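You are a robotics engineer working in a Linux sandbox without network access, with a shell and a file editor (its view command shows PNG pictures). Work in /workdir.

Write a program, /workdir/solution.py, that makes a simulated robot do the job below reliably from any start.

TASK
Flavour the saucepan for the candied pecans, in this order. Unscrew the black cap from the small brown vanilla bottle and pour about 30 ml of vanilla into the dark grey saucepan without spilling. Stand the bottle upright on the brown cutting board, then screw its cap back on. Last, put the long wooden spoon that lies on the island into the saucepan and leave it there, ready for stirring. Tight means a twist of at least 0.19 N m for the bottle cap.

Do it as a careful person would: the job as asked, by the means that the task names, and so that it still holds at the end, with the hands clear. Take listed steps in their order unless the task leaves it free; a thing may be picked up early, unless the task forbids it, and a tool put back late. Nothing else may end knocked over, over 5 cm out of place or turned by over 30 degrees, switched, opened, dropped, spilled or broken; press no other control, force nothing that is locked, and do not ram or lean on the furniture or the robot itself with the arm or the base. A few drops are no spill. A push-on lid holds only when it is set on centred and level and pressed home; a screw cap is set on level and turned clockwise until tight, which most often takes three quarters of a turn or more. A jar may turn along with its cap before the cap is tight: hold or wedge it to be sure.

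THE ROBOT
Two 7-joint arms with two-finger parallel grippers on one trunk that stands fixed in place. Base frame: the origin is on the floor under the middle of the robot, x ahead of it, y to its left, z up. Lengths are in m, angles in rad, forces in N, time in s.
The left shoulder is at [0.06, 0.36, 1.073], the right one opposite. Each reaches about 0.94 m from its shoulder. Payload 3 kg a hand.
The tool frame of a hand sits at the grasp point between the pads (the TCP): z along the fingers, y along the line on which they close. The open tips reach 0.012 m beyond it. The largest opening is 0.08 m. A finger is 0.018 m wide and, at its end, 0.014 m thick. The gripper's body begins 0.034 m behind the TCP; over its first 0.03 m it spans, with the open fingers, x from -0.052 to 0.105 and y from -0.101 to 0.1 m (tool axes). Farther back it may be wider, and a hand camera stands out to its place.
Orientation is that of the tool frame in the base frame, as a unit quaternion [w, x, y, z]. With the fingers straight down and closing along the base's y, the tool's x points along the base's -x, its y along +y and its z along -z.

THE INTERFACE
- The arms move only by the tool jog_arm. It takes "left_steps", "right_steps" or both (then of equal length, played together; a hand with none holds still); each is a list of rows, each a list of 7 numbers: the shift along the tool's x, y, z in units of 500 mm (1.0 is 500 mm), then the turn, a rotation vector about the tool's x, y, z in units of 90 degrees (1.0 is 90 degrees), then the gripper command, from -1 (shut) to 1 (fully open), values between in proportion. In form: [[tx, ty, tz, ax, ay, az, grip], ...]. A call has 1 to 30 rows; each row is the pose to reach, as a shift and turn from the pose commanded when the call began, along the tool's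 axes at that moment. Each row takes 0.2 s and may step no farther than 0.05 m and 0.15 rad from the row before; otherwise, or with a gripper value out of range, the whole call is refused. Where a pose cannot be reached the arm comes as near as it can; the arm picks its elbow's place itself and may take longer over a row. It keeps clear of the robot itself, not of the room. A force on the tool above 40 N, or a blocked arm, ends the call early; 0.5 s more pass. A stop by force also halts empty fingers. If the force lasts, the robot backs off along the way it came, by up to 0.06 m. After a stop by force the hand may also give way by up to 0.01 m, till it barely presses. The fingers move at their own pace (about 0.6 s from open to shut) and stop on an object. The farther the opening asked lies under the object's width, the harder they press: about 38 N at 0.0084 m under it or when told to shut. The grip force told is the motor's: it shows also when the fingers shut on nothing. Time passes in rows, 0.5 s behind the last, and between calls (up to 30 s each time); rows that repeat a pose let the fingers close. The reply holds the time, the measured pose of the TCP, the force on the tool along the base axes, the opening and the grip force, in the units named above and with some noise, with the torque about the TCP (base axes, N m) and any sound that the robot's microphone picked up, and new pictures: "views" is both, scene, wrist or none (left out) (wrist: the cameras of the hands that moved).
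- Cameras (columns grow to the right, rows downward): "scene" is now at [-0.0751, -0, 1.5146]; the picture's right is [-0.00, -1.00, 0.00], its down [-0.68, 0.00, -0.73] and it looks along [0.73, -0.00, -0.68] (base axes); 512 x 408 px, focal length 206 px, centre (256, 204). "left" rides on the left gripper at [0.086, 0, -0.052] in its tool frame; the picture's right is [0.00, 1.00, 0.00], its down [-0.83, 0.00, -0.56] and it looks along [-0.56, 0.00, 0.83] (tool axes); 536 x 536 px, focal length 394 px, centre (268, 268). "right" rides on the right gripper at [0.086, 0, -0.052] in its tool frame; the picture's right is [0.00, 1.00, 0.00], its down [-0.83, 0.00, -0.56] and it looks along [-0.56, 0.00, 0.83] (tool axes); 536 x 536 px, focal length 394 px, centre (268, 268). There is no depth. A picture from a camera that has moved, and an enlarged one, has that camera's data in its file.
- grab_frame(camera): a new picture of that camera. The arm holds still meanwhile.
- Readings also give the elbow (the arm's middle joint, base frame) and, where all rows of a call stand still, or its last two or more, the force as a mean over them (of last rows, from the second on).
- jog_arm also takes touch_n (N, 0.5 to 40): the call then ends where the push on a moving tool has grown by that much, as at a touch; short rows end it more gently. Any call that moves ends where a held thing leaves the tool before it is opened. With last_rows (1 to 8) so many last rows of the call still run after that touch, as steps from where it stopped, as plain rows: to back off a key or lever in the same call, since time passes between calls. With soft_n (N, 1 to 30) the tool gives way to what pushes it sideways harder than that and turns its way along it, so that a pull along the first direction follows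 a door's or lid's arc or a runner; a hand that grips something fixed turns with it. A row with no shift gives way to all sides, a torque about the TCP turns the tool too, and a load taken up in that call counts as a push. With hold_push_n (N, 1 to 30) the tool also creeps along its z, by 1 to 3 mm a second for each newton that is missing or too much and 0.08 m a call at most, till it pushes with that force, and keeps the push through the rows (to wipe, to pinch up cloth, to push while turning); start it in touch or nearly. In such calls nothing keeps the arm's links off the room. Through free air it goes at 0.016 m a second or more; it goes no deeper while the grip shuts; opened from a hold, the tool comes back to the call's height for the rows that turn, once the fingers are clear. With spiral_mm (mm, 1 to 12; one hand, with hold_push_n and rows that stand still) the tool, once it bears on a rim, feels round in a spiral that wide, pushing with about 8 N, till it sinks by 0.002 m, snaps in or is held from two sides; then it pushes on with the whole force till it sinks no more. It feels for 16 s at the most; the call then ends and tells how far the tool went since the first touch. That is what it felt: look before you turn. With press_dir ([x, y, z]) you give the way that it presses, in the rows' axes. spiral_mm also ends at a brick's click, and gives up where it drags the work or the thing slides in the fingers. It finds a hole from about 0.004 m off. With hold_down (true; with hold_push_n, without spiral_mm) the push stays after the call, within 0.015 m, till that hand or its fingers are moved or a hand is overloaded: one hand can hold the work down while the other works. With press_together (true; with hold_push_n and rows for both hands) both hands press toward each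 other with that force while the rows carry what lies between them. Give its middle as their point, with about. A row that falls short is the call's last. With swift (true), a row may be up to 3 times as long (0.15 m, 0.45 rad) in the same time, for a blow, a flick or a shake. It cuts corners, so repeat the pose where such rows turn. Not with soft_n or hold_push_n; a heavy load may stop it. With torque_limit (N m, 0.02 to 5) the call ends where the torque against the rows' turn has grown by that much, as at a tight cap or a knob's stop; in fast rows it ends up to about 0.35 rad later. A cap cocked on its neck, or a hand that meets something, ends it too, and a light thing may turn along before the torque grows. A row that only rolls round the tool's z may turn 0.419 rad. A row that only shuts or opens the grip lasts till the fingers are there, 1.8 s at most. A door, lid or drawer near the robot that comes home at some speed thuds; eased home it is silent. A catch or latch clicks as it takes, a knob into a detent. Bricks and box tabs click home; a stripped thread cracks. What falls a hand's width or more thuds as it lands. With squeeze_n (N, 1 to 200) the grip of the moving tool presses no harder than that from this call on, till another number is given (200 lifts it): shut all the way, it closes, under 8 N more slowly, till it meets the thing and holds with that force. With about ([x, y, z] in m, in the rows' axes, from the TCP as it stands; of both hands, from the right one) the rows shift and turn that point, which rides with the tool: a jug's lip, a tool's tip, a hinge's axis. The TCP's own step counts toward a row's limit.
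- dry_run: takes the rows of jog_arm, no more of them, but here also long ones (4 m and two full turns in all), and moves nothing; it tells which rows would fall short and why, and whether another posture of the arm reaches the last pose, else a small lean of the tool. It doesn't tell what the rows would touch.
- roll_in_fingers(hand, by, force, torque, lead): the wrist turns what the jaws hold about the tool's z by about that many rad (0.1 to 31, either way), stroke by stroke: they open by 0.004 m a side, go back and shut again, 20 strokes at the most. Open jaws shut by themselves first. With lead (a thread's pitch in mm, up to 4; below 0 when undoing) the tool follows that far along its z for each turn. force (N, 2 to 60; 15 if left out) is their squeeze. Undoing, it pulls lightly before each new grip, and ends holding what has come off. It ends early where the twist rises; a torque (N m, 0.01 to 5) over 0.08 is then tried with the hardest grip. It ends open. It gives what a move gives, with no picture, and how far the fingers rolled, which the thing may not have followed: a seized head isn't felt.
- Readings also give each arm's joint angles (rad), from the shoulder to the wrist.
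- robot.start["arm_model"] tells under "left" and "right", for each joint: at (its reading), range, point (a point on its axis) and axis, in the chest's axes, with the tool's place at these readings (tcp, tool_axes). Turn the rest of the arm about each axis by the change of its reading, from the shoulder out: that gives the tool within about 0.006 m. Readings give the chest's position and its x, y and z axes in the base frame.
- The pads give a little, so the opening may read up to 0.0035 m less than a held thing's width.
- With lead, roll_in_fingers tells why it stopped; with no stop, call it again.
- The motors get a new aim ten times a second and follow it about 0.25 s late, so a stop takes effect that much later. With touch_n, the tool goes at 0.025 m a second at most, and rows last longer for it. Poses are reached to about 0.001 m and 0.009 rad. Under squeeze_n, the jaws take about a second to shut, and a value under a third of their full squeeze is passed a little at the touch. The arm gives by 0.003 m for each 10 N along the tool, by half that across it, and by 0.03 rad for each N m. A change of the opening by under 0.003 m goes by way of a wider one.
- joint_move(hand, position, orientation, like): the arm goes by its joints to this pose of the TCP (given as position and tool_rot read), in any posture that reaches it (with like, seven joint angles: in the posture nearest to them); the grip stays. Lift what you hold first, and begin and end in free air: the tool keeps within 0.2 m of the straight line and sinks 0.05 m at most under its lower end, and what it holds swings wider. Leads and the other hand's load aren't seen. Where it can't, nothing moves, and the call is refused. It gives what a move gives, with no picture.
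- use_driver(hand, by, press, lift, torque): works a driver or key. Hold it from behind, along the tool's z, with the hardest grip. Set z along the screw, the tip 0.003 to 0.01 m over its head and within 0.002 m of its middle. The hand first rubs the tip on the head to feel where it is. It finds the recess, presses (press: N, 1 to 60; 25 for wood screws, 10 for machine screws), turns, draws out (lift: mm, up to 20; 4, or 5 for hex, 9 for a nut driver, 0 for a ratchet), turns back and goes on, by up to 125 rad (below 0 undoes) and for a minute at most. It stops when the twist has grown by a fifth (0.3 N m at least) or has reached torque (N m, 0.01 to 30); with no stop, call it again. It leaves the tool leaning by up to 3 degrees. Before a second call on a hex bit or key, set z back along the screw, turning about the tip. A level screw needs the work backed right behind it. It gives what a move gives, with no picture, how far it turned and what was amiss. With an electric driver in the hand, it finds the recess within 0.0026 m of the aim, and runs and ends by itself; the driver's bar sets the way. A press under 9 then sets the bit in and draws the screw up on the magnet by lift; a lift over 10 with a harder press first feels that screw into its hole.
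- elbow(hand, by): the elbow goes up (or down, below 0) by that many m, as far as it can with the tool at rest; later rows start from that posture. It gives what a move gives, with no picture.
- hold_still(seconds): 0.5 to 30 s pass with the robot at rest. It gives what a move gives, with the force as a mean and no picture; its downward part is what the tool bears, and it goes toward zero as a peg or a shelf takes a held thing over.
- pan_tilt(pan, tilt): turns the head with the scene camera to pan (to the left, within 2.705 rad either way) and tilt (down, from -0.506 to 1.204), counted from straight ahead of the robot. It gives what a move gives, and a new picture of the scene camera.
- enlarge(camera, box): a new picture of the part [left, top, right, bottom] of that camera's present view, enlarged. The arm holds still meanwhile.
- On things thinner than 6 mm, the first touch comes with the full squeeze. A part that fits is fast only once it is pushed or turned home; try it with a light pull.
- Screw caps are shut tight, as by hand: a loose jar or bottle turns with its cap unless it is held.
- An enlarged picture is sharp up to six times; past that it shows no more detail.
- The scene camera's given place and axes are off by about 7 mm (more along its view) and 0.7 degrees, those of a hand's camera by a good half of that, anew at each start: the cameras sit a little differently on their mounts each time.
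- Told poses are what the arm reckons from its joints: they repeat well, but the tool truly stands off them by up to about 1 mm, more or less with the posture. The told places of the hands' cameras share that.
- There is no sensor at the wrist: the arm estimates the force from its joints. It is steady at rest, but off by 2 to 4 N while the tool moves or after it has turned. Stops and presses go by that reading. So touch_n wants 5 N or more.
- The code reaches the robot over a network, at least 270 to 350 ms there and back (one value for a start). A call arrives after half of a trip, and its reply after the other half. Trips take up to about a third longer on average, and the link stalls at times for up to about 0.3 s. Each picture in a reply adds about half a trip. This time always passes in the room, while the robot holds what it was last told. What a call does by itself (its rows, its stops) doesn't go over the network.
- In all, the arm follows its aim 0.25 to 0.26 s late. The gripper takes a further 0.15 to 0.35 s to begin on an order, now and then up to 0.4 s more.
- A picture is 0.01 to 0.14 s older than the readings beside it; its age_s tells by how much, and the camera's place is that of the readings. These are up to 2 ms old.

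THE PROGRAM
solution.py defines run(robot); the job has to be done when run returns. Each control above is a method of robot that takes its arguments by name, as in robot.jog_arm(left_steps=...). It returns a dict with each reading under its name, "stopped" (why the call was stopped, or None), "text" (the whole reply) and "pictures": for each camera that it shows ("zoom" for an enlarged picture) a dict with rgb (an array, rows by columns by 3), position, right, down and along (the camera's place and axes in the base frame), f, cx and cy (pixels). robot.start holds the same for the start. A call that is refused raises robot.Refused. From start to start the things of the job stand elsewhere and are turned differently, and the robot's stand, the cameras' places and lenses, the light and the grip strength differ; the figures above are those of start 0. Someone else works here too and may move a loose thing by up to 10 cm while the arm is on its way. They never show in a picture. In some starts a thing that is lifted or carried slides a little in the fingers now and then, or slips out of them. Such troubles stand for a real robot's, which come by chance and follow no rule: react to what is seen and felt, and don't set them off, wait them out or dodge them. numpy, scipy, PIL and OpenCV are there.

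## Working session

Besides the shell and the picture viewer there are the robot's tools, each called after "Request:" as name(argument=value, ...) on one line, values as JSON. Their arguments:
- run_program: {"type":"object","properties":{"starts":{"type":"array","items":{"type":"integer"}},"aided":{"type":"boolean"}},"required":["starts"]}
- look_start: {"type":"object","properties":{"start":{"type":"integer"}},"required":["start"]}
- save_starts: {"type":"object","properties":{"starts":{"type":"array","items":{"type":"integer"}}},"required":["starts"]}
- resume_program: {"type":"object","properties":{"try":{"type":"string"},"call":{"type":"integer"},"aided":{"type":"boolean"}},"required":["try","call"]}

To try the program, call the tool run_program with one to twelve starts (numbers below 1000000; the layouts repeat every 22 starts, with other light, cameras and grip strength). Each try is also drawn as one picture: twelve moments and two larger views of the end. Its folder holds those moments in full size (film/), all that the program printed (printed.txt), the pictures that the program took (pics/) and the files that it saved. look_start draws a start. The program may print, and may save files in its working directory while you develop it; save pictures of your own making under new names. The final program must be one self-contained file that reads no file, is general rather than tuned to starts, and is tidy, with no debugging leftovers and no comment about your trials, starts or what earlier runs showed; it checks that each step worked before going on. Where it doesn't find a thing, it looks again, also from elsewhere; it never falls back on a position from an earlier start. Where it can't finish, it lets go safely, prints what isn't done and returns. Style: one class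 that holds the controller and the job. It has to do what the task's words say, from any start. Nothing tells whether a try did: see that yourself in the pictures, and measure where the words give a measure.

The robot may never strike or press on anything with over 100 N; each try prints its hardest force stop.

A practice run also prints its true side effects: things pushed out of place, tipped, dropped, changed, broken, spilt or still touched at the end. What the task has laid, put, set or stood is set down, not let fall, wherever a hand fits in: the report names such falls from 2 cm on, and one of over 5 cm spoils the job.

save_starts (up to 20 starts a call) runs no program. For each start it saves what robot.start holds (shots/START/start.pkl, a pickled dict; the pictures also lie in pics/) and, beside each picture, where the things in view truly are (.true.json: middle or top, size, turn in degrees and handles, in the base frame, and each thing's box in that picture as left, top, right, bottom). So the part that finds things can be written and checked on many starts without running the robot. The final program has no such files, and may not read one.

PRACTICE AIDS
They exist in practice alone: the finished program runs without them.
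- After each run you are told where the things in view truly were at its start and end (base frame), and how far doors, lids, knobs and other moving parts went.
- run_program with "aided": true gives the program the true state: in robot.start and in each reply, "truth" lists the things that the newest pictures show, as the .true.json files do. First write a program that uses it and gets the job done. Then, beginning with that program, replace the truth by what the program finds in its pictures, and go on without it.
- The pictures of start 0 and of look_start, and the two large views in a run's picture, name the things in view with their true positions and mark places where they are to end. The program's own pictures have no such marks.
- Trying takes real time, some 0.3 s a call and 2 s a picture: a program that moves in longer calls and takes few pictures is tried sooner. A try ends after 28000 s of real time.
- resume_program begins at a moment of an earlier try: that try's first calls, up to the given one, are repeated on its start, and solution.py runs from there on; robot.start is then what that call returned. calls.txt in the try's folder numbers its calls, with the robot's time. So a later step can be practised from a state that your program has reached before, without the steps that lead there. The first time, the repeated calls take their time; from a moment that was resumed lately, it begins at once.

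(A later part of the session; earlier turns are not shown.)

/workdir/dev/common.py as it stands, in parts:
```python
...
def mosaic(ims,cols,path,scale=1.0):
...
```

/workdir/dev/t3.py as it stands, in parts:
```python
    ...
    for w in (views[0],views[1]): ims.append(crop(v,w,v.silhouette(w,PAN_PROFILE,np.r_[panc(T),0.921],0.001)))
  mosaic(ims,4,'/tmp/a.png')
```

```bash
cd /workdir/dev; for s in 2 21; do echo == $s; grep -E "^   #|stopped" ../runs/015_start$s/printed.txt | cut -c1-170; done; ./mos 15 4 0.6 160 161 162 163 157 154 153; ls ../runs/015_start2/pics | tail -12
```

```text
== 2
   # STEP survey 
   # mount {'left': array([ 0.0018, -0.0016,  0.0056, -0.0023]), 'right': array([ 0.0017, -0.0013,  0.001 , -0.004 ])} 
   # board [0.7659 0.1545 0.921 ] 0.0033 0.7761 
   # bottle [ 0.6349 -0.2185  0.915 ] [0.2187 0.2385 0.2385 0.2741 0.2814 0.8146] ERR [-2.1 -1.5  0. ]
   # board [0.7667 0.1581 0.921 ] -0.008 0.83 
   # pan [0.7292 0.2286 0.921 ] [0.2515 0.2696 0.2703 0.6744] 0.5207 ERR [-3.4  2.5]
   # handle -80.0 [0.5869 0.4499 0.3646] 
   # STEP fetch_bottle 
   # bottle [ 0.6389 -0.2185  0.915 ] [0.1822 0.2196 0.2231 0.3195 0.3757 0.6262] ERR [ 1.9 -1.5  0. ]
   # cap [ 0.6385 -0.2177  1.052 ] 0.8715 ERR [ 1.5 -0.7 -0.5]
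   # bottle [ 0.6335 -0.2177  0.915 ] [0.1726 0.213  0.227  0.2823 0.4829 0.6746] ERR [-3.5 -0.7  0. ]
   # cap [ 0.6381 -0.2177  1.052 ] 0.7775 ERR [ 1.1 -0.7 -0.5]
[11] t=22.0 w=21(+2.9) jog_arm {'right_steps': 4} p=[0.6379, -0.2182, 1.0671] gap=0.0 F=[0.3, 0.1, 0.7] Tz=-0.02 q=[0.176, 0.145, 0.066, 1.894, -0.012, 1.103, 0.251] stop
   # short right [-0.0002 -0.0005  0.0001] stopped in row 4 (right hand): the held thing left the tool; the commanded pose is now the measured one 
   # bottle [ 0.6361 -0.2207  0.915 ] [0.3412 0.3997 0.4002 0.4195 0.423  0.8837] ERR [ 0.1 -0.7  0. ]
   # bottle [ 0.6361 -0.2217  0.915 ] [0.2646 0.2836 0.2913 0.3187 0.3753 0.6154] ERR [ 0.1 -1.7  0. ]
   # cap [ 0.6368 -0.2214  1.052 ] 0.8663 ERR [ 0.8 -1.4 -0.5]
   # bottle [ 0.6358 -0.2204  0.915 ] [0.1514 0.1615 0.259  0.3369 0.4559 0.6813] ERR [-0.2 -0.4  0. ]
   # cap [ 0.6366 -0.2207  1.052 ] 0.7759 ERR [ 0.6 -0.7 -0.5]
[24] t=43.8 w=45(+4.6) jog_arm {'right_steps': 13} p=[0.663, 0.0077, 1.0673] gap=0.0 F=[2.0, 0.6, -0.3] Tz=-0.09 q=[0.415, 0.517, 0.176, 1.356, -0.091, 1.276, 0.599] stop
   # short right [-0.0027 -0.0212  0.0003] stopped in row 13 (right hand): the held thing left the tool; the commanded pose is now the measured one 
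   # bottle [ 0.6506 -0.0987  0.915 ] [0.2857 0.3117 0.3192 0.3375 0.3541 0.8331] ERR [ 0.6 -1.7  0. ]
   # bottle [ 0.6276 -0.1007  0.915 ] [0.2165 0.2441 0.2492 0.2648 0.3175 0.4917] ERR [-22.4  -3.7   0. ]
   # cap [ 0.635 -0.106  1.052] 0.4215 ERR [-15.   -9.   -0.5]
   # bottle [ 0.649 -0.099  0.915] [0.1458 0.23   0.24   0.3419 0.4438 0.7762] ERR [-1. -2.  0.]
   # cap [ 0.6505 -0.0983  1.052 ] 0.8453 ERR [ 0.5 -1.3 -0.5]
   # bottle [ 0.6515 -0.0973  0.915 ] [0.1462 0.1697 0.1952 0.2231 0.2849 0.7322] ERR [ 1.5 -0.3  0. ]
   # cap [ 0.6511 -0.0981  1.052 ] 0.8684 ERR [ 1.1 -1.1 -0.5]
   # bottle [ 0.6501 -0.1011  0.915 ] [0.2731 0.2743 0.3261 0.3598 0.4018 0.8706] ERR [ 1.1 -1.1  0. ]
   # bottle [ 0.6271 -0.1041  0.915 ] [0.1892 0.196  0.2573 0.2923 0.3034 0.4951] ERR [-21.9  -4.1   0. ]
   # cap [ 0.6352 -0.109   1.052 ] 0.4165 ERR [-13.8  -9.   -0.5]
   # bottle [ 0.6502 -0.098   0.915 ] [0.1385 0.2305 0.2535 0.3471 0.4195 0.7752] ERR [1.2 2.  0. ]
   # cap [ 0.6505 -0.1006  1.052 ] 0.8492 ERR [ 1.5 -0.6 -0.5]
   # bottle [ 0.6505 -0.0996  0.915 ] [0.158  0.1962 0.2101 0.2808 0.2848 0.7251] ERR [1.5 0.4 0. ]
   # cap [ 0.6505 -0.1008  1.052 ] 0.8685 ERR [ 1.5 -0.8 -0.5]
   # hanging [0.6627 0.0304 0.9229] 0.5279 [-0.003   0.0015  0.0019] ERR [-1.3  1.4  1.9]
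   # STEP unscrew 
   # neck [0.6646 0.0302 1.0533] 0.9538 [ 0.074   0.0002 -0.0014] ERR [ 0.6  1.2 -1.7]
   # STEP pour 
   # pan [0.7332 0.2236 0.921 ] [0.3346 0.3617 0.6456 0.7507] 0.7863 ERR [ 0.6 -2.5]
   # neck [0.6641 0.0307 1.1792] 0.9481 [ 0.0738  0.     -0.0019] ERR [ 0.1  0.7 -1.8]
   # pan [0.7337 0.2236 0.921 ] [0.3349 0.3678 0.7473 0.7548] 0.7917 ERR [ 1.1 -2.5]
   # STEP stand 
   # neck [0.6648 0.031  1.073 ] 0.9759 [ 0.0737 -0.0001 -0.0021] ERR [ 0.8  1.  -2. ]
[92] t=167.1 w=248(+6.2) jog_arm {'left_steps': 12, 'touch_n': 6} p=[0.6665, 0.0301, 0.9792] gap=0.0592 F=[-0.6, -3.2, -1.0] Tz=0.34 q=[0.489, 0.436, 0.159, 2.098, -2.423
   # short left [0.0008 0.0012 0.0022] stopped in row 12 (left hand): the force on the tool changed by as much as was asked; the commanded pose now lies on the row's line
   # neck [0.6647 0.0309 1.0534] 0.9747 [ 0.0737 -0.0002 -0.0021] ERR [ 0.7  0.9 -1.6]
   # neck [0.6649 0.0297 1.0533] 0.9742 [ 0.0737 -0.     -0.0011] ERR [ 0.9  0.7 -1.7]
   # STEP shut 
[107] t=220.1 w=344(+30.0) roll_in_fingers {'hand': 'right', 'by': 1.9, 'force': 38, 'torque': 0.35, 'lead': 3} p=[0.6645, 0.0278, 1.0494] gap=0.0455 F=[-1.9, 1.9, 0.3] T
   # pan [0.7332 0.2236 0.921 ] [0.2717 0.3327 0.7294 0.7352] 0.7752 ERR [ 0.6 -2.5]
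   # STEP add_spoon 
   # spoon [0.5471 0.1798 0.921 ] 90.1929 0.8852 ERR [-2.9 -0.2  0. ]
   # spoon [0.55   0.1752 0.921 ] 90.1606 0.8733 ERR [-0.  -4.8  0. ]
   # spoon [0.5503 0.1751 0.921 ] 90.1659 0.8904 ERR [ 0.3 -4.9  0. ]
   # offset -0.045 0.0145 
[126] t=252.2 w=375(+1.4) jog_arm {'left_steps': 9, 'touch_n': 6} p=[0.5512, 0.1302, 0.9379] gap=0.04 F=[0.7, -1.0, 0.7] Tz=-0.06 q=[0.185, 0.169, 0.255, 2.232, -0.07, 0.
   # short left [0.0008 0.0001 0.0139] stopped in row 4 (left hand): the force on the tool changed by as much as was asked; the commanded pose now lies on the row's line,
   # touch [0.5512 0.1302 0.9379] 
   # spoon [0.5588 0.2362 0.921 ] 85.4348 0.8895 ERR [-3.2 -0.8  0. ]
   # spoon [0.5616 0.231  0.921 ] 85.2913 0.8742 ERR [-0.4 -6.   0. ]
   # spoon [0.5615 0.2304 0.921 ] 85.3702 0.8953 ERR [-0.5 -6.6  0. ]
   # offset -0.095 0.0131 
[142] t=280.2 w=400(+2.3) jog_arm {'left_steps': 9, 'touch_n': 6} p=[0.5534, 0.1351, 0.9273] gap=0.04 F=[-1.7, 0.3, -0.7] Tz=0.14 q=[0.176, 0.192, 0.251, 2.232, -0.066, 0
   # short left [-0.0004 -0.0006  0.0033] stopped in row 9 (left hand): the force on the tool changed by as much as was asked; the commanded pose now lies on the row's li
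   # touch [0.5534 0.1351 0.9273] 
   # pan [0.7332 0.2236 0.921 ] [0.3462 0.3483 0.727  0.7313] 0.7484 ERR [ 0.6 -2.5]
   # heading 10.0 
   # pan [0.7337 0.2241 0.921 ] [0.241  0.3458 0.5446 0.7715] 0.7741 ERR [ 1.1 -2. ]
   # rest [-0.0002  0.0011 -0.0034] 
== 21
   # STEP survey 
   # mount {'left': array([-0.0038,  0.004 , -0.0023, -0.0012]), 'right': array([-0.0034, -0.0007,  0.0008,  0.0046])} 
   # board [0.674  0.2044 0.921 ] -0.0135 0.7077 
   # bottle [ 0.626  -0.2696  0.915 ] [0.2155 0.2239 0.2322 0.3405 0.3409 0.7628] ERR [6.  1.4 0. ]
   # board [0.6718 0.2039 0.921 ] -0.0114 0.8399 
   # pan [0.6323 0.2759 0.921 ] [0.2182 0.2537 0.254  0.6389] 0.5071 ERR [-0.4 -0.2]
   # handle -80.0 [0.58   0.4305 0.3361] 
   # STEP fetch_bottle 
   # bottle [ 0.625  -0.2696  0.915 ] [0.1856 0.2359 0.2414 0.3535 0.5717] ERR [5.  1.4 0. ]
   # cap [ 0.622  -0.2704  1.052 ] 0.8204 ERR [ 2.   0.6 -0.5]
   # bottle [ 0.62   -0.2694  0.915 ] [0.212  0.2242 0.2515 0.4206 0.4464 0.6509] ERR [-0.   1.6  0. ]
   # cap [ 0.6218 -0.2702  1.052 ] 0.7712 ERR [ 1.8  0.8 -0.5]
[14] t=27.4 w=35(+4.7) jog_arm {'right_steps': 9, 'touch_n': 6} p=[0.5707, 0.0749, 1.0524] gap=0.0292 F=[-1.3, 0.5, -1.3] Tz=0.01 q=[0.471, 0.405, 0.279, 1.58, -0.119, 1.
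   # short right [ 0.0004 -0.0002  0.0014] stopped in row 9 (right hand): the force on the tool changed by as much as was asked; the commanded pose now lies on the row's 
   # hanging [0.5692 0.0751 0.9195] 0.5306 [-0.0011  0.     -0.0015] ERR [ 0.2  1.1 -1.5]
   # STEP unscrew 
   # neck [0.5704 0.075  1.0538] 0.936 [0.0745 0.0006 0.0007] ERR [ 1.4 -0.  -1.2]
   # STEP pour 
   # pan [0.6353 0.2784 0.921 ] [0.2897 0.3427 0.7364 0.74  ] 0.7479 ERR [2.6 2.3]
   # neck [0.5689 0.0753 1.1812] 0.9587 [ 0.0747  0.0004 -0.0005] ERR [ 0.9  0.3 -0.8]
   # pan [0.6353 0.2784 0.921 ] [0.1999 0.3404 0.7302 0.7315] 0.7628 ERR [2.6 2.3]
   # STEP stand 
   # neck [0.571  0.0747 1.0741] 0.9455 [0.0745 0.0006 0.0009] ERR [ 2.  -0.3 -0.9]
   # neck [0.5688 0.075  1.0539] 0.957 [ 0.0745  0.0005 -0.0002] ERR [ 0.8  0.  -1.1]
   # neck [0.5684 0.0752 1.0537] 0.9657 [ 0.0737  0.0006 -0.0012] ERR [ 0.4  0.2 -1.3]
   # STEP shut 
[61] t=117.2 w=220(+5.1) jog_arm {'right_steps': 10, 'touch_n': 6} p=[0.5695, 0.0748, 1.0653] gap=0.03 F=[1.5, -0.8, -2.7] Tz=-0.13 q=[0.386, 0.407, 0.386, 1.56, -0.157, 
   # short right [-0.0008 -0.0003  0.0126] stopped in row 7 (right hand): the force on the tool changed by as much as was asked; the commanded pose now lies on the row's 
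[68] t=168.4 w=310(+26.4) roll_in_fingers {'hand': 'right', 'by': 1.9, 'force': 38, 'torque': 0.35, 'lead': 3} p=[0.5687, 0.0761, 1.062] gap=0.0451 F=[0.7, -0.4, -2.6] Tz
   # pan [0.6353 0.2784 0.921 ] [0.3097 0.3428 0.7284 0.7345] 0.744 ERR [2.6 2.3]
   # STEP add_spoon 
   # spoon [0.455  0.1822 0.921 ] -82.1964 0.8643 ERR [-0.   0.2  0. ]
   # spoon [0.4535 0.1839 0.921 ] -82.0646 0.8585 ERR [-1.5  1.9  0. ]
   # spoon [0.4541 0.1838 0.921 ] -82.0047 0.8464 ERR [-0.9  1.8  0. ]
   # offset 0.015 0.0121 
[87] t=201.2 w=346(+2.6) jog_arm {'left_steps': 9, 'touch_n': 6} p=[0.4568, 0.1688, 0.9273] gap=0.04 F=[-0.3, -0.1, -0.8] Tz=-0.02 q=[0.36, -0.077, 0.091, 2.583, 0.01, 0.
   # short left [ 0.0007 -0.0001  0.0033] stopped in row 9 (left hand): the force on the tool changed by as much as was asked; the commanded pose now lies on the row's li
   # touch [0.4568 0.1688 0.9273] 
[92] t=208.4 w=355(+2.9) jog_arm {'left_steps': 6} p=[0.456, 0.1693, 1.1154] gap=0.0 F=[0.1, -0.2, -1.4] Tz=0.0 q=[0.363, -0.36, 0.079, 2.335, 0.03, 1.166, -1.009] heard:
   # short left [-0.0008  0.0005  0.0004] stopped in row 6 (left hand): the held thing left the tool; the commanded pose is now the measured one 
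   # spoon [0.4536 0.1836 0.921 ] -82.6005 0.877 ERR [-0.4 -0.4  0. ]
   # spoon [0.4524 0.1859 0.921 ] -82.3864 0.8482 ERR [-1.6  1.9  0. ]
   # spoon [0.4529 0.1859 0.921 ] -82.3872 0.8474 ERR [-1.1  1.9  0. ]
   # offset 0.015 0.012 
[103] t=228.5 w=371(+1.6) jog_arm {'left_steps': 9, 'touch_n': 6} p=[0.4556, 0.1707, 0.9274] gap=0.04 F=[-0.1, -0.6, -1.0] Tz=-0.09 q=[0.37, -0.08, 0.077, 2.587, 0.012, 0
   # short left [ 0.0008 -0.0003  0.0034] stopped in row 9 (left hand): the force on the tool changed by as much as was asked; the commanded pose now lies on the row's li
   # touch [0.4556 0.1707 0.9274] 
   # pan [0.6358 0.2784 0.921 ] [0.2361 0.3418 0.7385 0.7487] 0.7315 ERR [3.1 2.3]
   # heading -80.0 
   # pan [0.6358 0.2784 0.921 ] [0.2795 0.28   0.4784 0.6068] 0.5908 ERR [3.1 2.3]
   # rest [-0.0007  0.0011 -0.0024] 
181_right.json
181_right.png
186_right.json
186_right.png
187_left.json
187_left.png
190_left.json
190_left.png
196_left.json
196_left.png
197_right.json
197_right.png
```

View /workdir/runs/015_start2/film.png

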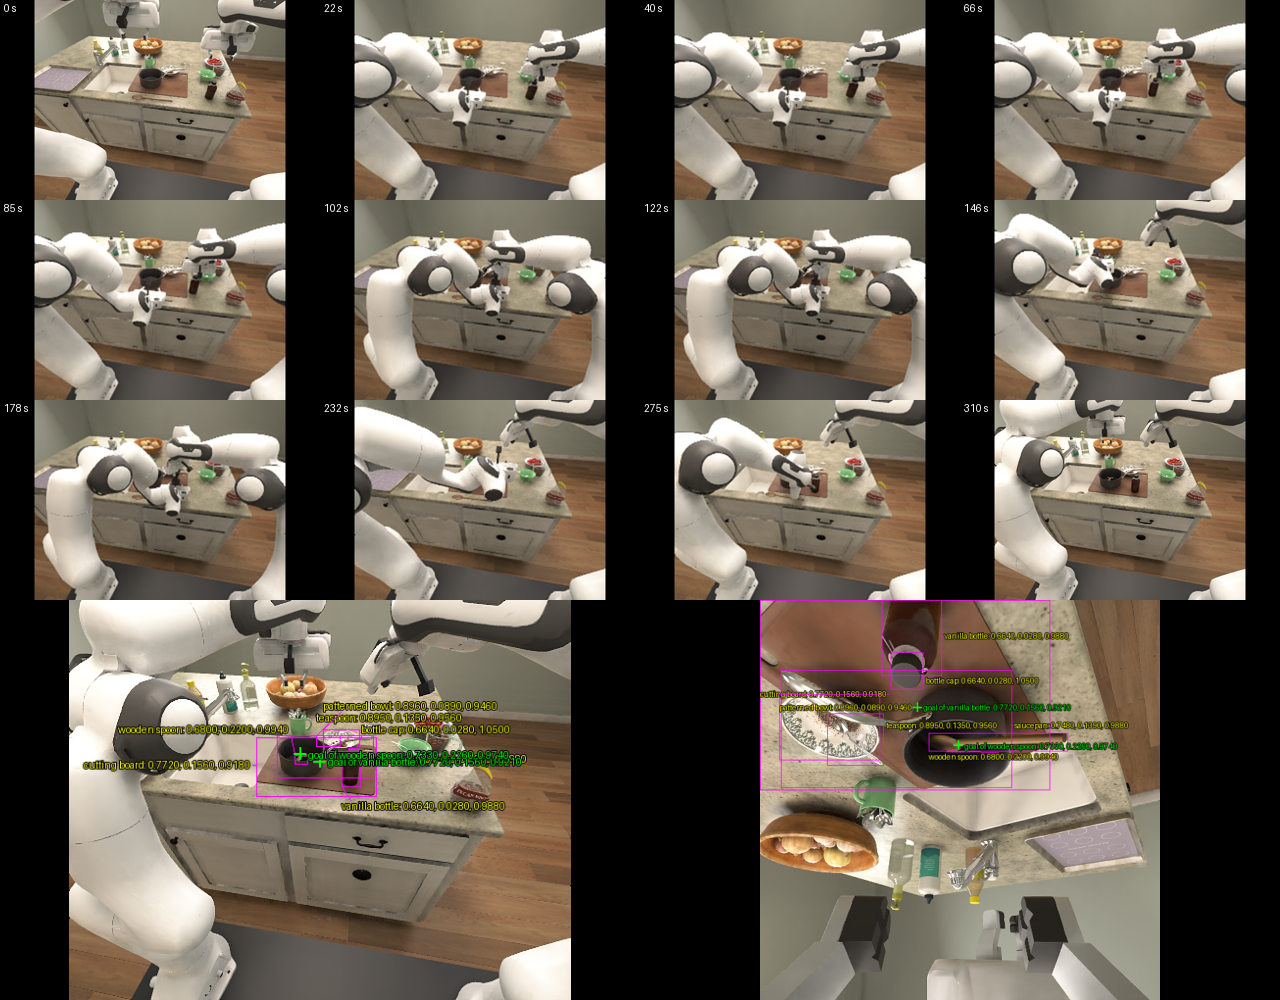

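```bash
cd /workdir/dev; cat > ev <<'E'
#!/usr/bin/env python3
# ev RUNDIRPATTERN from to
import sys,re,glob,os
d=sorted(glob.glob('/workdir/runs/'+sys.argv[1]))[-1]; a,b=int(sys.argv[2]),int(sys.argv[3]); n=0
f=d+'/dev.txt' if os.path.exists(d+'/dev.txt') else d+'/printed.txt'
for l in open(f):
    m=re.match(r'\[(\d+)\]',l)
    if m: n=int(m.group(1))
    if a<=n<=b:
        l=re.sub(r' q=\[.*?\]| w=\S+','',l.rstrip()) if len(sys.argv)<5 else l.rstrip()
        l=l.replace('saucepan','pan').replace("the commanded pose is now the measured one","").replace("the commanded pose now lies on the row's line, as far along as the tool got","").replace("'","").replace(", ",",")
        if '# short' not in l: print(l[:330])
E
chmod +x ev; ./ev 015_start2 9 13; ./ev 015_start2 22 27;  ./ev 015_start2 36 44; ./ev 015_start2 52 62; echo; ./ev 015_start2 121 128; echo ======; ./ev 015_start21 31 37 | grep true;  ./ev 015_start21 38 70 | grep -E "true|roll|touch"; ./ev 015_start21 89 95
```

```text
[9] t=17.3 jog_arm {right_steps: 6} p=[0.6387,-0.2182,1.0463] gap=0.0599 F=[1.1,0.0,0.9] Tz=0.15
[10] t=19.4 jog_arm {right_steps: 1} p=[0.6387,-0.2181,1.0463] gap=0.0296 F=[0.3,0.3,1.3] Tz=0.06
[11] t=22.0 jog_arm {right_steps: 4} p=[0.6379,-0.2182,1.0671] gap=0.0 F=[0.3,0.1,0.7] Tz=-0.02 stopped in row 4 (right hand): the held thing left the tool; 
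[12] t=22.0 grab_frame {camera: right}
      true: bottle [0.636,-0.22,0.982] y121 t0 | pan [0.748,0.139,0.988] y-80 t0 | spoon [0.55,0.18,0.921] y90 t0 | cap [0.636,-0.22,1.044] y121 t0
[13] t=24.3 jog_arm {right_steps: 1} p=[0.6379,-0.2183,1.0671] gap=0.0596 F=[-0.4,0.3,1.2] Tz=-0.05
[22] t=38.8 jog_arm {right_steps: 1} p=[0.6369,-0.221,1.0461] gap=0.03 F=[-0.2,-0.7,2.2] Tz=0.01
[23] t=40.5 jog_arm {right_steps: 4} p=[0.6364,-0.2204,1.0666] gap=0.03 F=[0.3,-0.9,-2.7] Tz=-0.16
[24] t=43.8 jog_arm {right_steps: 13} p=[0.663,0.0077,1.0673] gap=0.0 F=[2.0,0.6,-0.3] Tz=-0.09 stopped in row 13 (right hand): the held thing left the tool; 
[25] t=43.8 grab_frame {camera: right}
      true: bottle [0.65,-0.097,0.982] y122 t0 | pan [0.748,0.139,0.988] y-80 t0 | spoon [0.55,0.18,0.921] y90 t0 | cap [0.65,-0.097,1.044] y122 t0
[26] t=46.0 jog_arm {right_steps: 1} p=[0.6629,0.0069,1.0671] gap=0.0603 F=[0.5,-1.1,-0.3] Tz=-0.09
[27] t=48.0 jog_arm {right_steps: 5} p=[0.6632,0.0064,1.1644] gap=0.0603 F=[0.8,-2.1,1.4] Tz=-0.23
[36] t=60.5 jog_arm {right_steps: 6} p=[0.6512,-0.0998,1.0462] gap=0.0603 F=[-0.6,-0.4,0.8] Tz=0.03
[37] t=62.5 jog_arm {right_steps: 1} p=[0.651,-0.0988,1.0464] gap=0.0296 F=[-0.9,0.4,0.7] Tz=-0.05
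[38] t=64.1 jog_arm {right_steps: 4} p=[0.6509,-0.0992,1.0677] gap=0.0019 F=[-0.7,0.7,0.7] Tz=-0.12
[39] t=64.1 grab_frame {camera: right}
      true: bottle [0.649,-0.1,0.982] y121 t0 | pan [0.748,0.139,0.988] y-80 t0 | spoon [0.55,0.18,0.921] y90 t0 | cap [0.649,-0.1,1.044] y121 t0
[40] t=66.3 jog_arm {right_steps: 1} p=[0.651,-0.0993,1.0671] gap=0.0599 F=[-1.0,-0.2,0.3] Tz=-0.07
[41] t=68.2 jog_arm {right_steps: 5} p=[0.6506,-0.099,1.1645] gap=0.0599 F=[0.1,-0.5,-0.7] Tz=-0.07
[42] t=70.4 jog_arm {right_steps: 7} p=[0.5432,-0.0988,1.2951] gap=0.0599 F=[-0.1,-1.9,0.0] Tz=-0.08
[43] t=70.4 grab_frame {camera: right}
      true: bottle [0.649,-0.1,0.982] y121 t0 | pan [0.748,0.139,0.988] y-80 t0 | spoon [0.55,0.18,0.921] y90 t0 | cap [0.649,-0.1,1.044] y121 t0
   # bottle [ 0.6501 -0.1011  0.915 ] [0.2731 0.2743 0.3261 0.3598 0.4018 0.8706] ERR [ 1.1 -1.1  0. ]
[44] t=73.5 jog_arm {right_steps: 7} p=[0.6675,-0.1025,1.1522] gap=0.0599 F=[-0.8,-0.7,-0.1] Tz=0.11
[52] t=84.7 jog_arm {right_steps: 4} p=[0.6508,-0.1024,1.0673] gap=0.03 F=[-1.3,1.0,-4.5] Tz=-0.12
[53] t=87.2 jog_arm {right_steps: 8} p=[0.6662,0.0278,1.0667] gap=0.03 F=[-0.6,0.8,-5.0] Tz=-0.09
[54] t=87.2 grab_frame {camera: right}
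      true: bottle [0.664,0.029,1.003] y121 t0 | pan [0.748,0.139,0.988] y-80 t0 | spoon [0.55,0.18,0.921] y90 t0 | cap [0.665,0.029,1.065] y121 t0
[55] t=90.6 jog_arm {right_steps: 9,touch_n: 6} p=[0.6656,0.0279,1.052] gap=0.03 F=[-1.3,-0.7,-1.3] Tz=0.16
[56] t=92.6 jog_arm {left_steps: 6} p=[0.5965,0.0286,0.9985] gap=0.0799 F=[-0.6,-2.9,3.8] Tz=0.4
[57] t=92.6 grab_frame {camera: left}
      true: bottle [0.664,0.029,0.988] y121 t0 | pan [0.748,0.139,0.988] y-80 t0 | spoon [0.55,0.18,0.921] y90 t0 | cap [0.664,0.029,1.05] y121 t0
   # hanging [0.6627 0.0304 0.9229] 0.5279 [-0.003   0.0015  0.0019] ERR [-1.3  1.4  1.9]
[58] t=96.2 jog_arm {left_steps: 9} p=[0.6661,0.0296,0.979] gap=0.0799 F=[0.3,-3.3,3.5] Tz=0.36
[59] t=98.3 jog_arm {left_steps: 1} p=[0.666,0.0294,0.9792] gap=0.0592 F=[1.1,-3.6,2.4] Tz=0.42
   # STEP unscrew
[60] t=99.8 jog_arm {right_steps: 1} p=[0.6654,0.0277,1.0505] gap=0.0418 F=[0.0,-0.7,0.6] Tz=0.1
[61] t=101.7 jog_arm {right_steps: 5} p=[0.6656,0.0281,1.0518] gap=0.0418 F=[-2.3,-1.3,-0.5] Tz=0.18
[62] t=103.7 jog_arm {right_steps: 1} p=[0.6656,0.028,1.0518] gap=0.0296 F=[-4.8,-1.3,-1.6] Tz=0.18

[121] t=245.4 jog_arm {left_steps: 5} p=[0.55,0.1303,1.0112] gap=0.04 F=[-0.5,0.6,-3.7] Tz=0.17
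[122] t=245.4 grab_frame {camera: left}
      true: bottle [0.664,0.028,0.988] y121 t0 | pan [0.748,0.139,0.988] y-80 t0 | spoon [0.55,0.18,0.921] y90 t0 | cap [0.664,0.028,1.05] y177 t0
   # spoon [0.5503 0.1751 0.921 ] 90.1659 0.8904 ERR [ 0.3 -4.9  0. ]
   # offset -0.045 0.0145
[123] t=248.0 jog_arm {left_steps: 5} p=[0.5504,0.1303,0.9709] gap=0.04 F=[0.2,0.1,-4.9] Tz=0.38
[124] t=249.9 jog_arm {left_steps: 5} p=[0.5505,0.1304,0.939] gap=0.04 F=[-0.4,0.7,-3.6] Tz=0.26
[125] t=249.9 grab_frame {camera: left}
      true: bottle [0.664,0.028,0.988] y121 t0 | pan [0.748,0.139,0.988] y-80 t0 | spoon [0.572,0.237,0.921] y88 t2 | cap [0.664,0.028,1.05] y177 t0
[126] t=252.2 jog_arm {left_steps: 9,touch_n: 6} p=[0.5512,0.1302,0.9379] gap=0.04 F=[0.7,-1.0,0.7] Tz=-0.06 stopped in row 4 (left hand): the force on the tool changed by as much as was asked; 
   # touch [0.5512 0.1302 0.9379]
[127] t=253.2 jog_arm {left_steps: 1} p=[0.5501,0.1301,0.939] gap=0.04 F=[0.9,-0.7,-0.1] Tz=0.0
[128] t=254.7 jog_arm {left_steps: 1} p=[0.5499,0.13,0.9396] gap=0.0 F=[-0.6,-0.8,1.5] Tz=0.0
======
      true: bottle [0.569,0.075,0.988] y-128 t0 | pan [0.648,0.189,0.988] y-80 t0 | spoon [0.455,0.182,0.921] y-82 t0 | cap [0.569,0.075,1.053] y-163 t0
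      true: bottle [0.569,0.075,0.988] y-128 t0 | pan [0.648,0.189,0.988] y-80 t0 | spoon [0.455,0.182,0.921] y-82 t0 | cap [0.57,0.074,1.069] y-163 t0
      true: bottle [0.569,0.075,0.988] y-128 t0 | pan [0.648,0.189,0.988] y-80 t0 | spoon [0.455,0.182,0.921] y-82 t0 | cap [0.57,0.074,1.069] y-163 t0
      true: bottle [0.569,0.075,0.988] y-128 t0 | pan [0.648,0.189,0.988] y-80 t0 | spoon [0.455,0.182,0.921] y-82 t0 | cap [0.57,0.074,1.093] y-163 t0
      true: bottle [0.569,0.075,0.988] y-128 t0 | pan [0.648,0.189,0.988] y-80 t0 | spoon [0.455,0.182,0.921] y-82 t0 | cap [0.471,0.026,1.303] y-163 t26
      true: bottle [0.568,0.075,1.115] y-128 t0 | pan [0.648,0.189,0.988] y-80 t0 | spoon [0.455,0.182,0.921] y-82 t0 | cap [0.472,0.026,1.302] y-163 t26
      true: bottle [0.587,0.354,1.135] y-99 t0 | pan [0.648,0.189,0.988] y-80 t0 | spoon [0.455,0.182,0.921] y-82 t0 | cap [0.472,0.026,1.302] y-163 t26
      true: bottle [0.591,0.347,1.131] y-121 t63 | pan [0.648,0.189,0.988] y-80 t0 | spoon [0.455,0.182,0.921] y-82 t0 | cap [0.472,0.026,1.302] y-163 t26
      true: bottle [0.569,0.075,1.008] y-128 t1 | pan [0.648,0.189,0.988] y-80 t0 | spoon [0.455,0.182,0.921] y-82 t0 | cap [0.472,0.026,1.302] y-163 t26
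[51] t=103.1 jog_arm {left_steps: 12,touch_n: 6} p=[0.5704,0.0753,0.9791] gap=0.0581 F=[-0.9,0.0,1.0] Tz=-0.05
      true: bottle [0.568,0.075,0.988] y-128 t0 | pan [0.648,0.189,0.988] y-80 t0 | spoon [0.455,0.182,0.921] y-82 t0 | cap [0.472,0.026,1.302] y-163 t26
      true: bottle [0.568,0.075,0.988] y-128 t0 | pan [0.648,0.189,0.988] y-80 t0 | spoon [0.455,0.182,0.921] y-82 t0 | cap [0.472,0.026,1.302] y-163 t26
      true: bottle [0.568,0.075,0.988] y-128 t0 | pan [0.648,0.189,0.988] y-80 t0 | spoon [0.455,0.182,0.921] y-82 t0 | cap [0.57,0.074,1.069] y-162 t0
      true: bottle [0.568,0.075,0.988] y-128 t0 | pan [0.648,0.189,0.988] y-80 t0 | spoon [0.455,0.182,0.921] y-82 t0 | cap [0.57,0.074,1.069] y-162 t0
[61] t=117.2 jog_arm {right_steps: 10,touch_n: 6} p=[0.5695,0.0748,1.0653] gap=0.03 F=[1.5,-0.8,-2.7] Tz=-0.13 stopped in row 7 (right hand): the force on the tool changed by as much as was asked; 
[62] t=124.6 roll_in_fingers {hand: right,by: 1.9,force: 38,torque: 0.35,lead: 3} p=[0.5693,0.0745,1.0642] gap=0.0459 F=[3.3,0.0,-4.5] Tz=-0.6 fingers rolled: 1.902 strokes: 2
[64] t=136.7 roll_in_fingers {hand: right,by: 1.9,force: 38,torque: 0.35,lead: 3} p=[0.5687,0.0743,1.0633] gap=0.0455 F=[1.9,-0.8,-1.7] Tz=-0.67 fingers rolled: 1.902 strokes: 2
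[66] t=148.9 roll_in_fingers {hand: right,by: 1.9,force: 38,torque: 0.35,lead: 3} p=[0.5689,0.0752,1.0626] gap=0.0451 F=[4.4,-0.7,-1.5] Tz=-0.68 fingers rolled: 1.902 strokes: 2
[68] t=168.4 roll_in_fingers {hand: right,by: 1.9,force: 38,torque: 0.35,lead: 3} p=[0.5687,0.0761,1.062] gap=0.0451 F=[0.7,-0.4,-2.6] Tz=-0.17 fingers rolled: 0.716 strokes: 2 stopped: the twist at the wrist rose to the torque asked for
[89] t=203.7 jog_arm {left_steps: 1} p=[0.4558,0.1687,0.9283] gap=0.0107 F=[-0.4,-0.7,-1.1] Tz=-0.01
[90] t=205.5 jog_arm {left_steps: 5} p=[0.4561,0.169,0.9714] gap=0.0107 F=[0.3,-0.1,-1.6] Tz=-0.04
[91] t=205.5 grab_frame {camera: left}
      true: bottle [0.568,0.075,0.988] y-128 t0 | pan [0.648,0.189,0.988] y-80 t0 | spoon [0.454,0.182,0.964] y-82 t1 | cap [0.568,0.075,1.05] y178 t0
[92] t=208.4 jog_arm {left_steps: 6} p=[0.456,0.1693,1.1154] gap=0.0 F=[0.1,-0.2,-1.4] Tz=0.0 heard: thud stopped in row 6 (left hand): the held thing left the tool; 
[93] t=210.1 jog_arm {left_steps: 4} p=[0.4555,0.1693,1.1648] gap=0.0 F=[-1.4,-0.7,-0.3] Tz=-0.08
[94] t=213.9 jog_arm {left_steps: 14} p=[0.3628,0.2044,1.2951] gap=0.0 F=[-1.1,1.5,1.5] Tz=0.13
[95] t=213.9 grab_frame {camera: left}
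      true: bottle [0.568,0.075,0.988] y-128 t0 | pan [0.648,0.189,0.988] y-80 t0 | spoon [0.454,0.184,0.921] y-82 t0 | cap [0.568,0.075,1.05] y178 t0
   # spoon [0.4536 0.1836 0.921 ] -82.6005 0.877 ERR [-0.4 -0.4  0. ]
```

```bash
cd /workdir/dev; sed -i "s|^d=glob.glob.*|d=sorted(glob.glob('/workdir/runs/'+(f'{int(sys.argv[1]):03d}_*' if sys.argv[1].isdigit() else sys.argv[1])))[0]|" mos; ls ../runs/015_start2/pics | grep png | tr '\n' ' '; echo; ls ../runs/015_start21/pics | grep png | tr '\n' ' '
```

```text
000_left.png 000_right.png 000_scene.png 002_left.png 007_right.png 010_right.png 015_right.png 020_right.png 022_right.png 025_right.png 031_right.png 036_right.png 039_right.png 041_right.png 043_right.png 048_right.png 053_right.png 056_right.png 058_right.png 060_right.png 067_right.png 071_left.png 091_left.png 094_left.png 095_right.png 097_left.png 101_right.png 103_left.png 107_right.png 109_left.png 114_left.png 118_left.png 121_left.png 125_left.png 126_right.png 138_left.png 140_left.png 142_right.png 147_left.png 149_left.png 152_left.png 155_left.png 160_left.png 165_left.png 167_left.png 169_left.png 173_left.png 178_left.png 181_right.png 186_right.png 187_left.png 190_left.png 196_left.png 197_right.png 
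000_left.png 000_right.png 000_scene.png 002_left.png 007_right.png 010_right.png 017_right.png 021_left.png 041_left.png 044_left.png 045_right.png 047_left.png 051_right.png 053_left.png 057_right.png 060_left.png 065_left.png 069_left.png 073_left.png 076_left.png 077_right.png 093_left.png 095_left.png 098_right.png 102_left.png 105_left.png 107_left.png 111_left.png 116_left.png 121_left.png 123_left.png 126_left.png 129_left.png 135_left.png 138_right.png 142_right.png 143_left.png 147_left.png 152_left.png 153_right.png 
```

```bash
cd /workdir/dev; cat > mos <<'E'
#!/usr/bin/env python3
# mos cols scale RUNDIR name... [RUNDIR name...]
import sys; sys.path.insert(0,'/workdir/dev')
from common import *
fs=[]
for n in sys.argv[3:]:
    if 'start' in n: d='/workdir/runs/'+n; continue
    fs+=sorted(glob.glob(f'{d}/pics/{n}*.png')) if not n.startswith('f') else sorted(glob.glob(f'{d}/film/{n[1:]}*.png'))
ims=[]
for f in fs:
    i=cv2.imread(f)[...,::-1].copy(); s=float(sys.argv[2])
    if s!=1: i=cv2.resize(i,None,fx=s,fy=s,interpolation=cv2.INTER_AREA)
    cv2.putText(i,f.split('/')[-3][9:]+' '+f.split('/')[-1][:-4],(3,14),0,0.5,(255,255,0),1); ims.append(i)
mosaic(ims,int(sys.argv[1]),'/tmp/a.png')
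E
./mos 4 0.7 015_start2 036 094 095 155 186 196 197 071 015_start21 142 152 153 093
```

```text
(no output)
```

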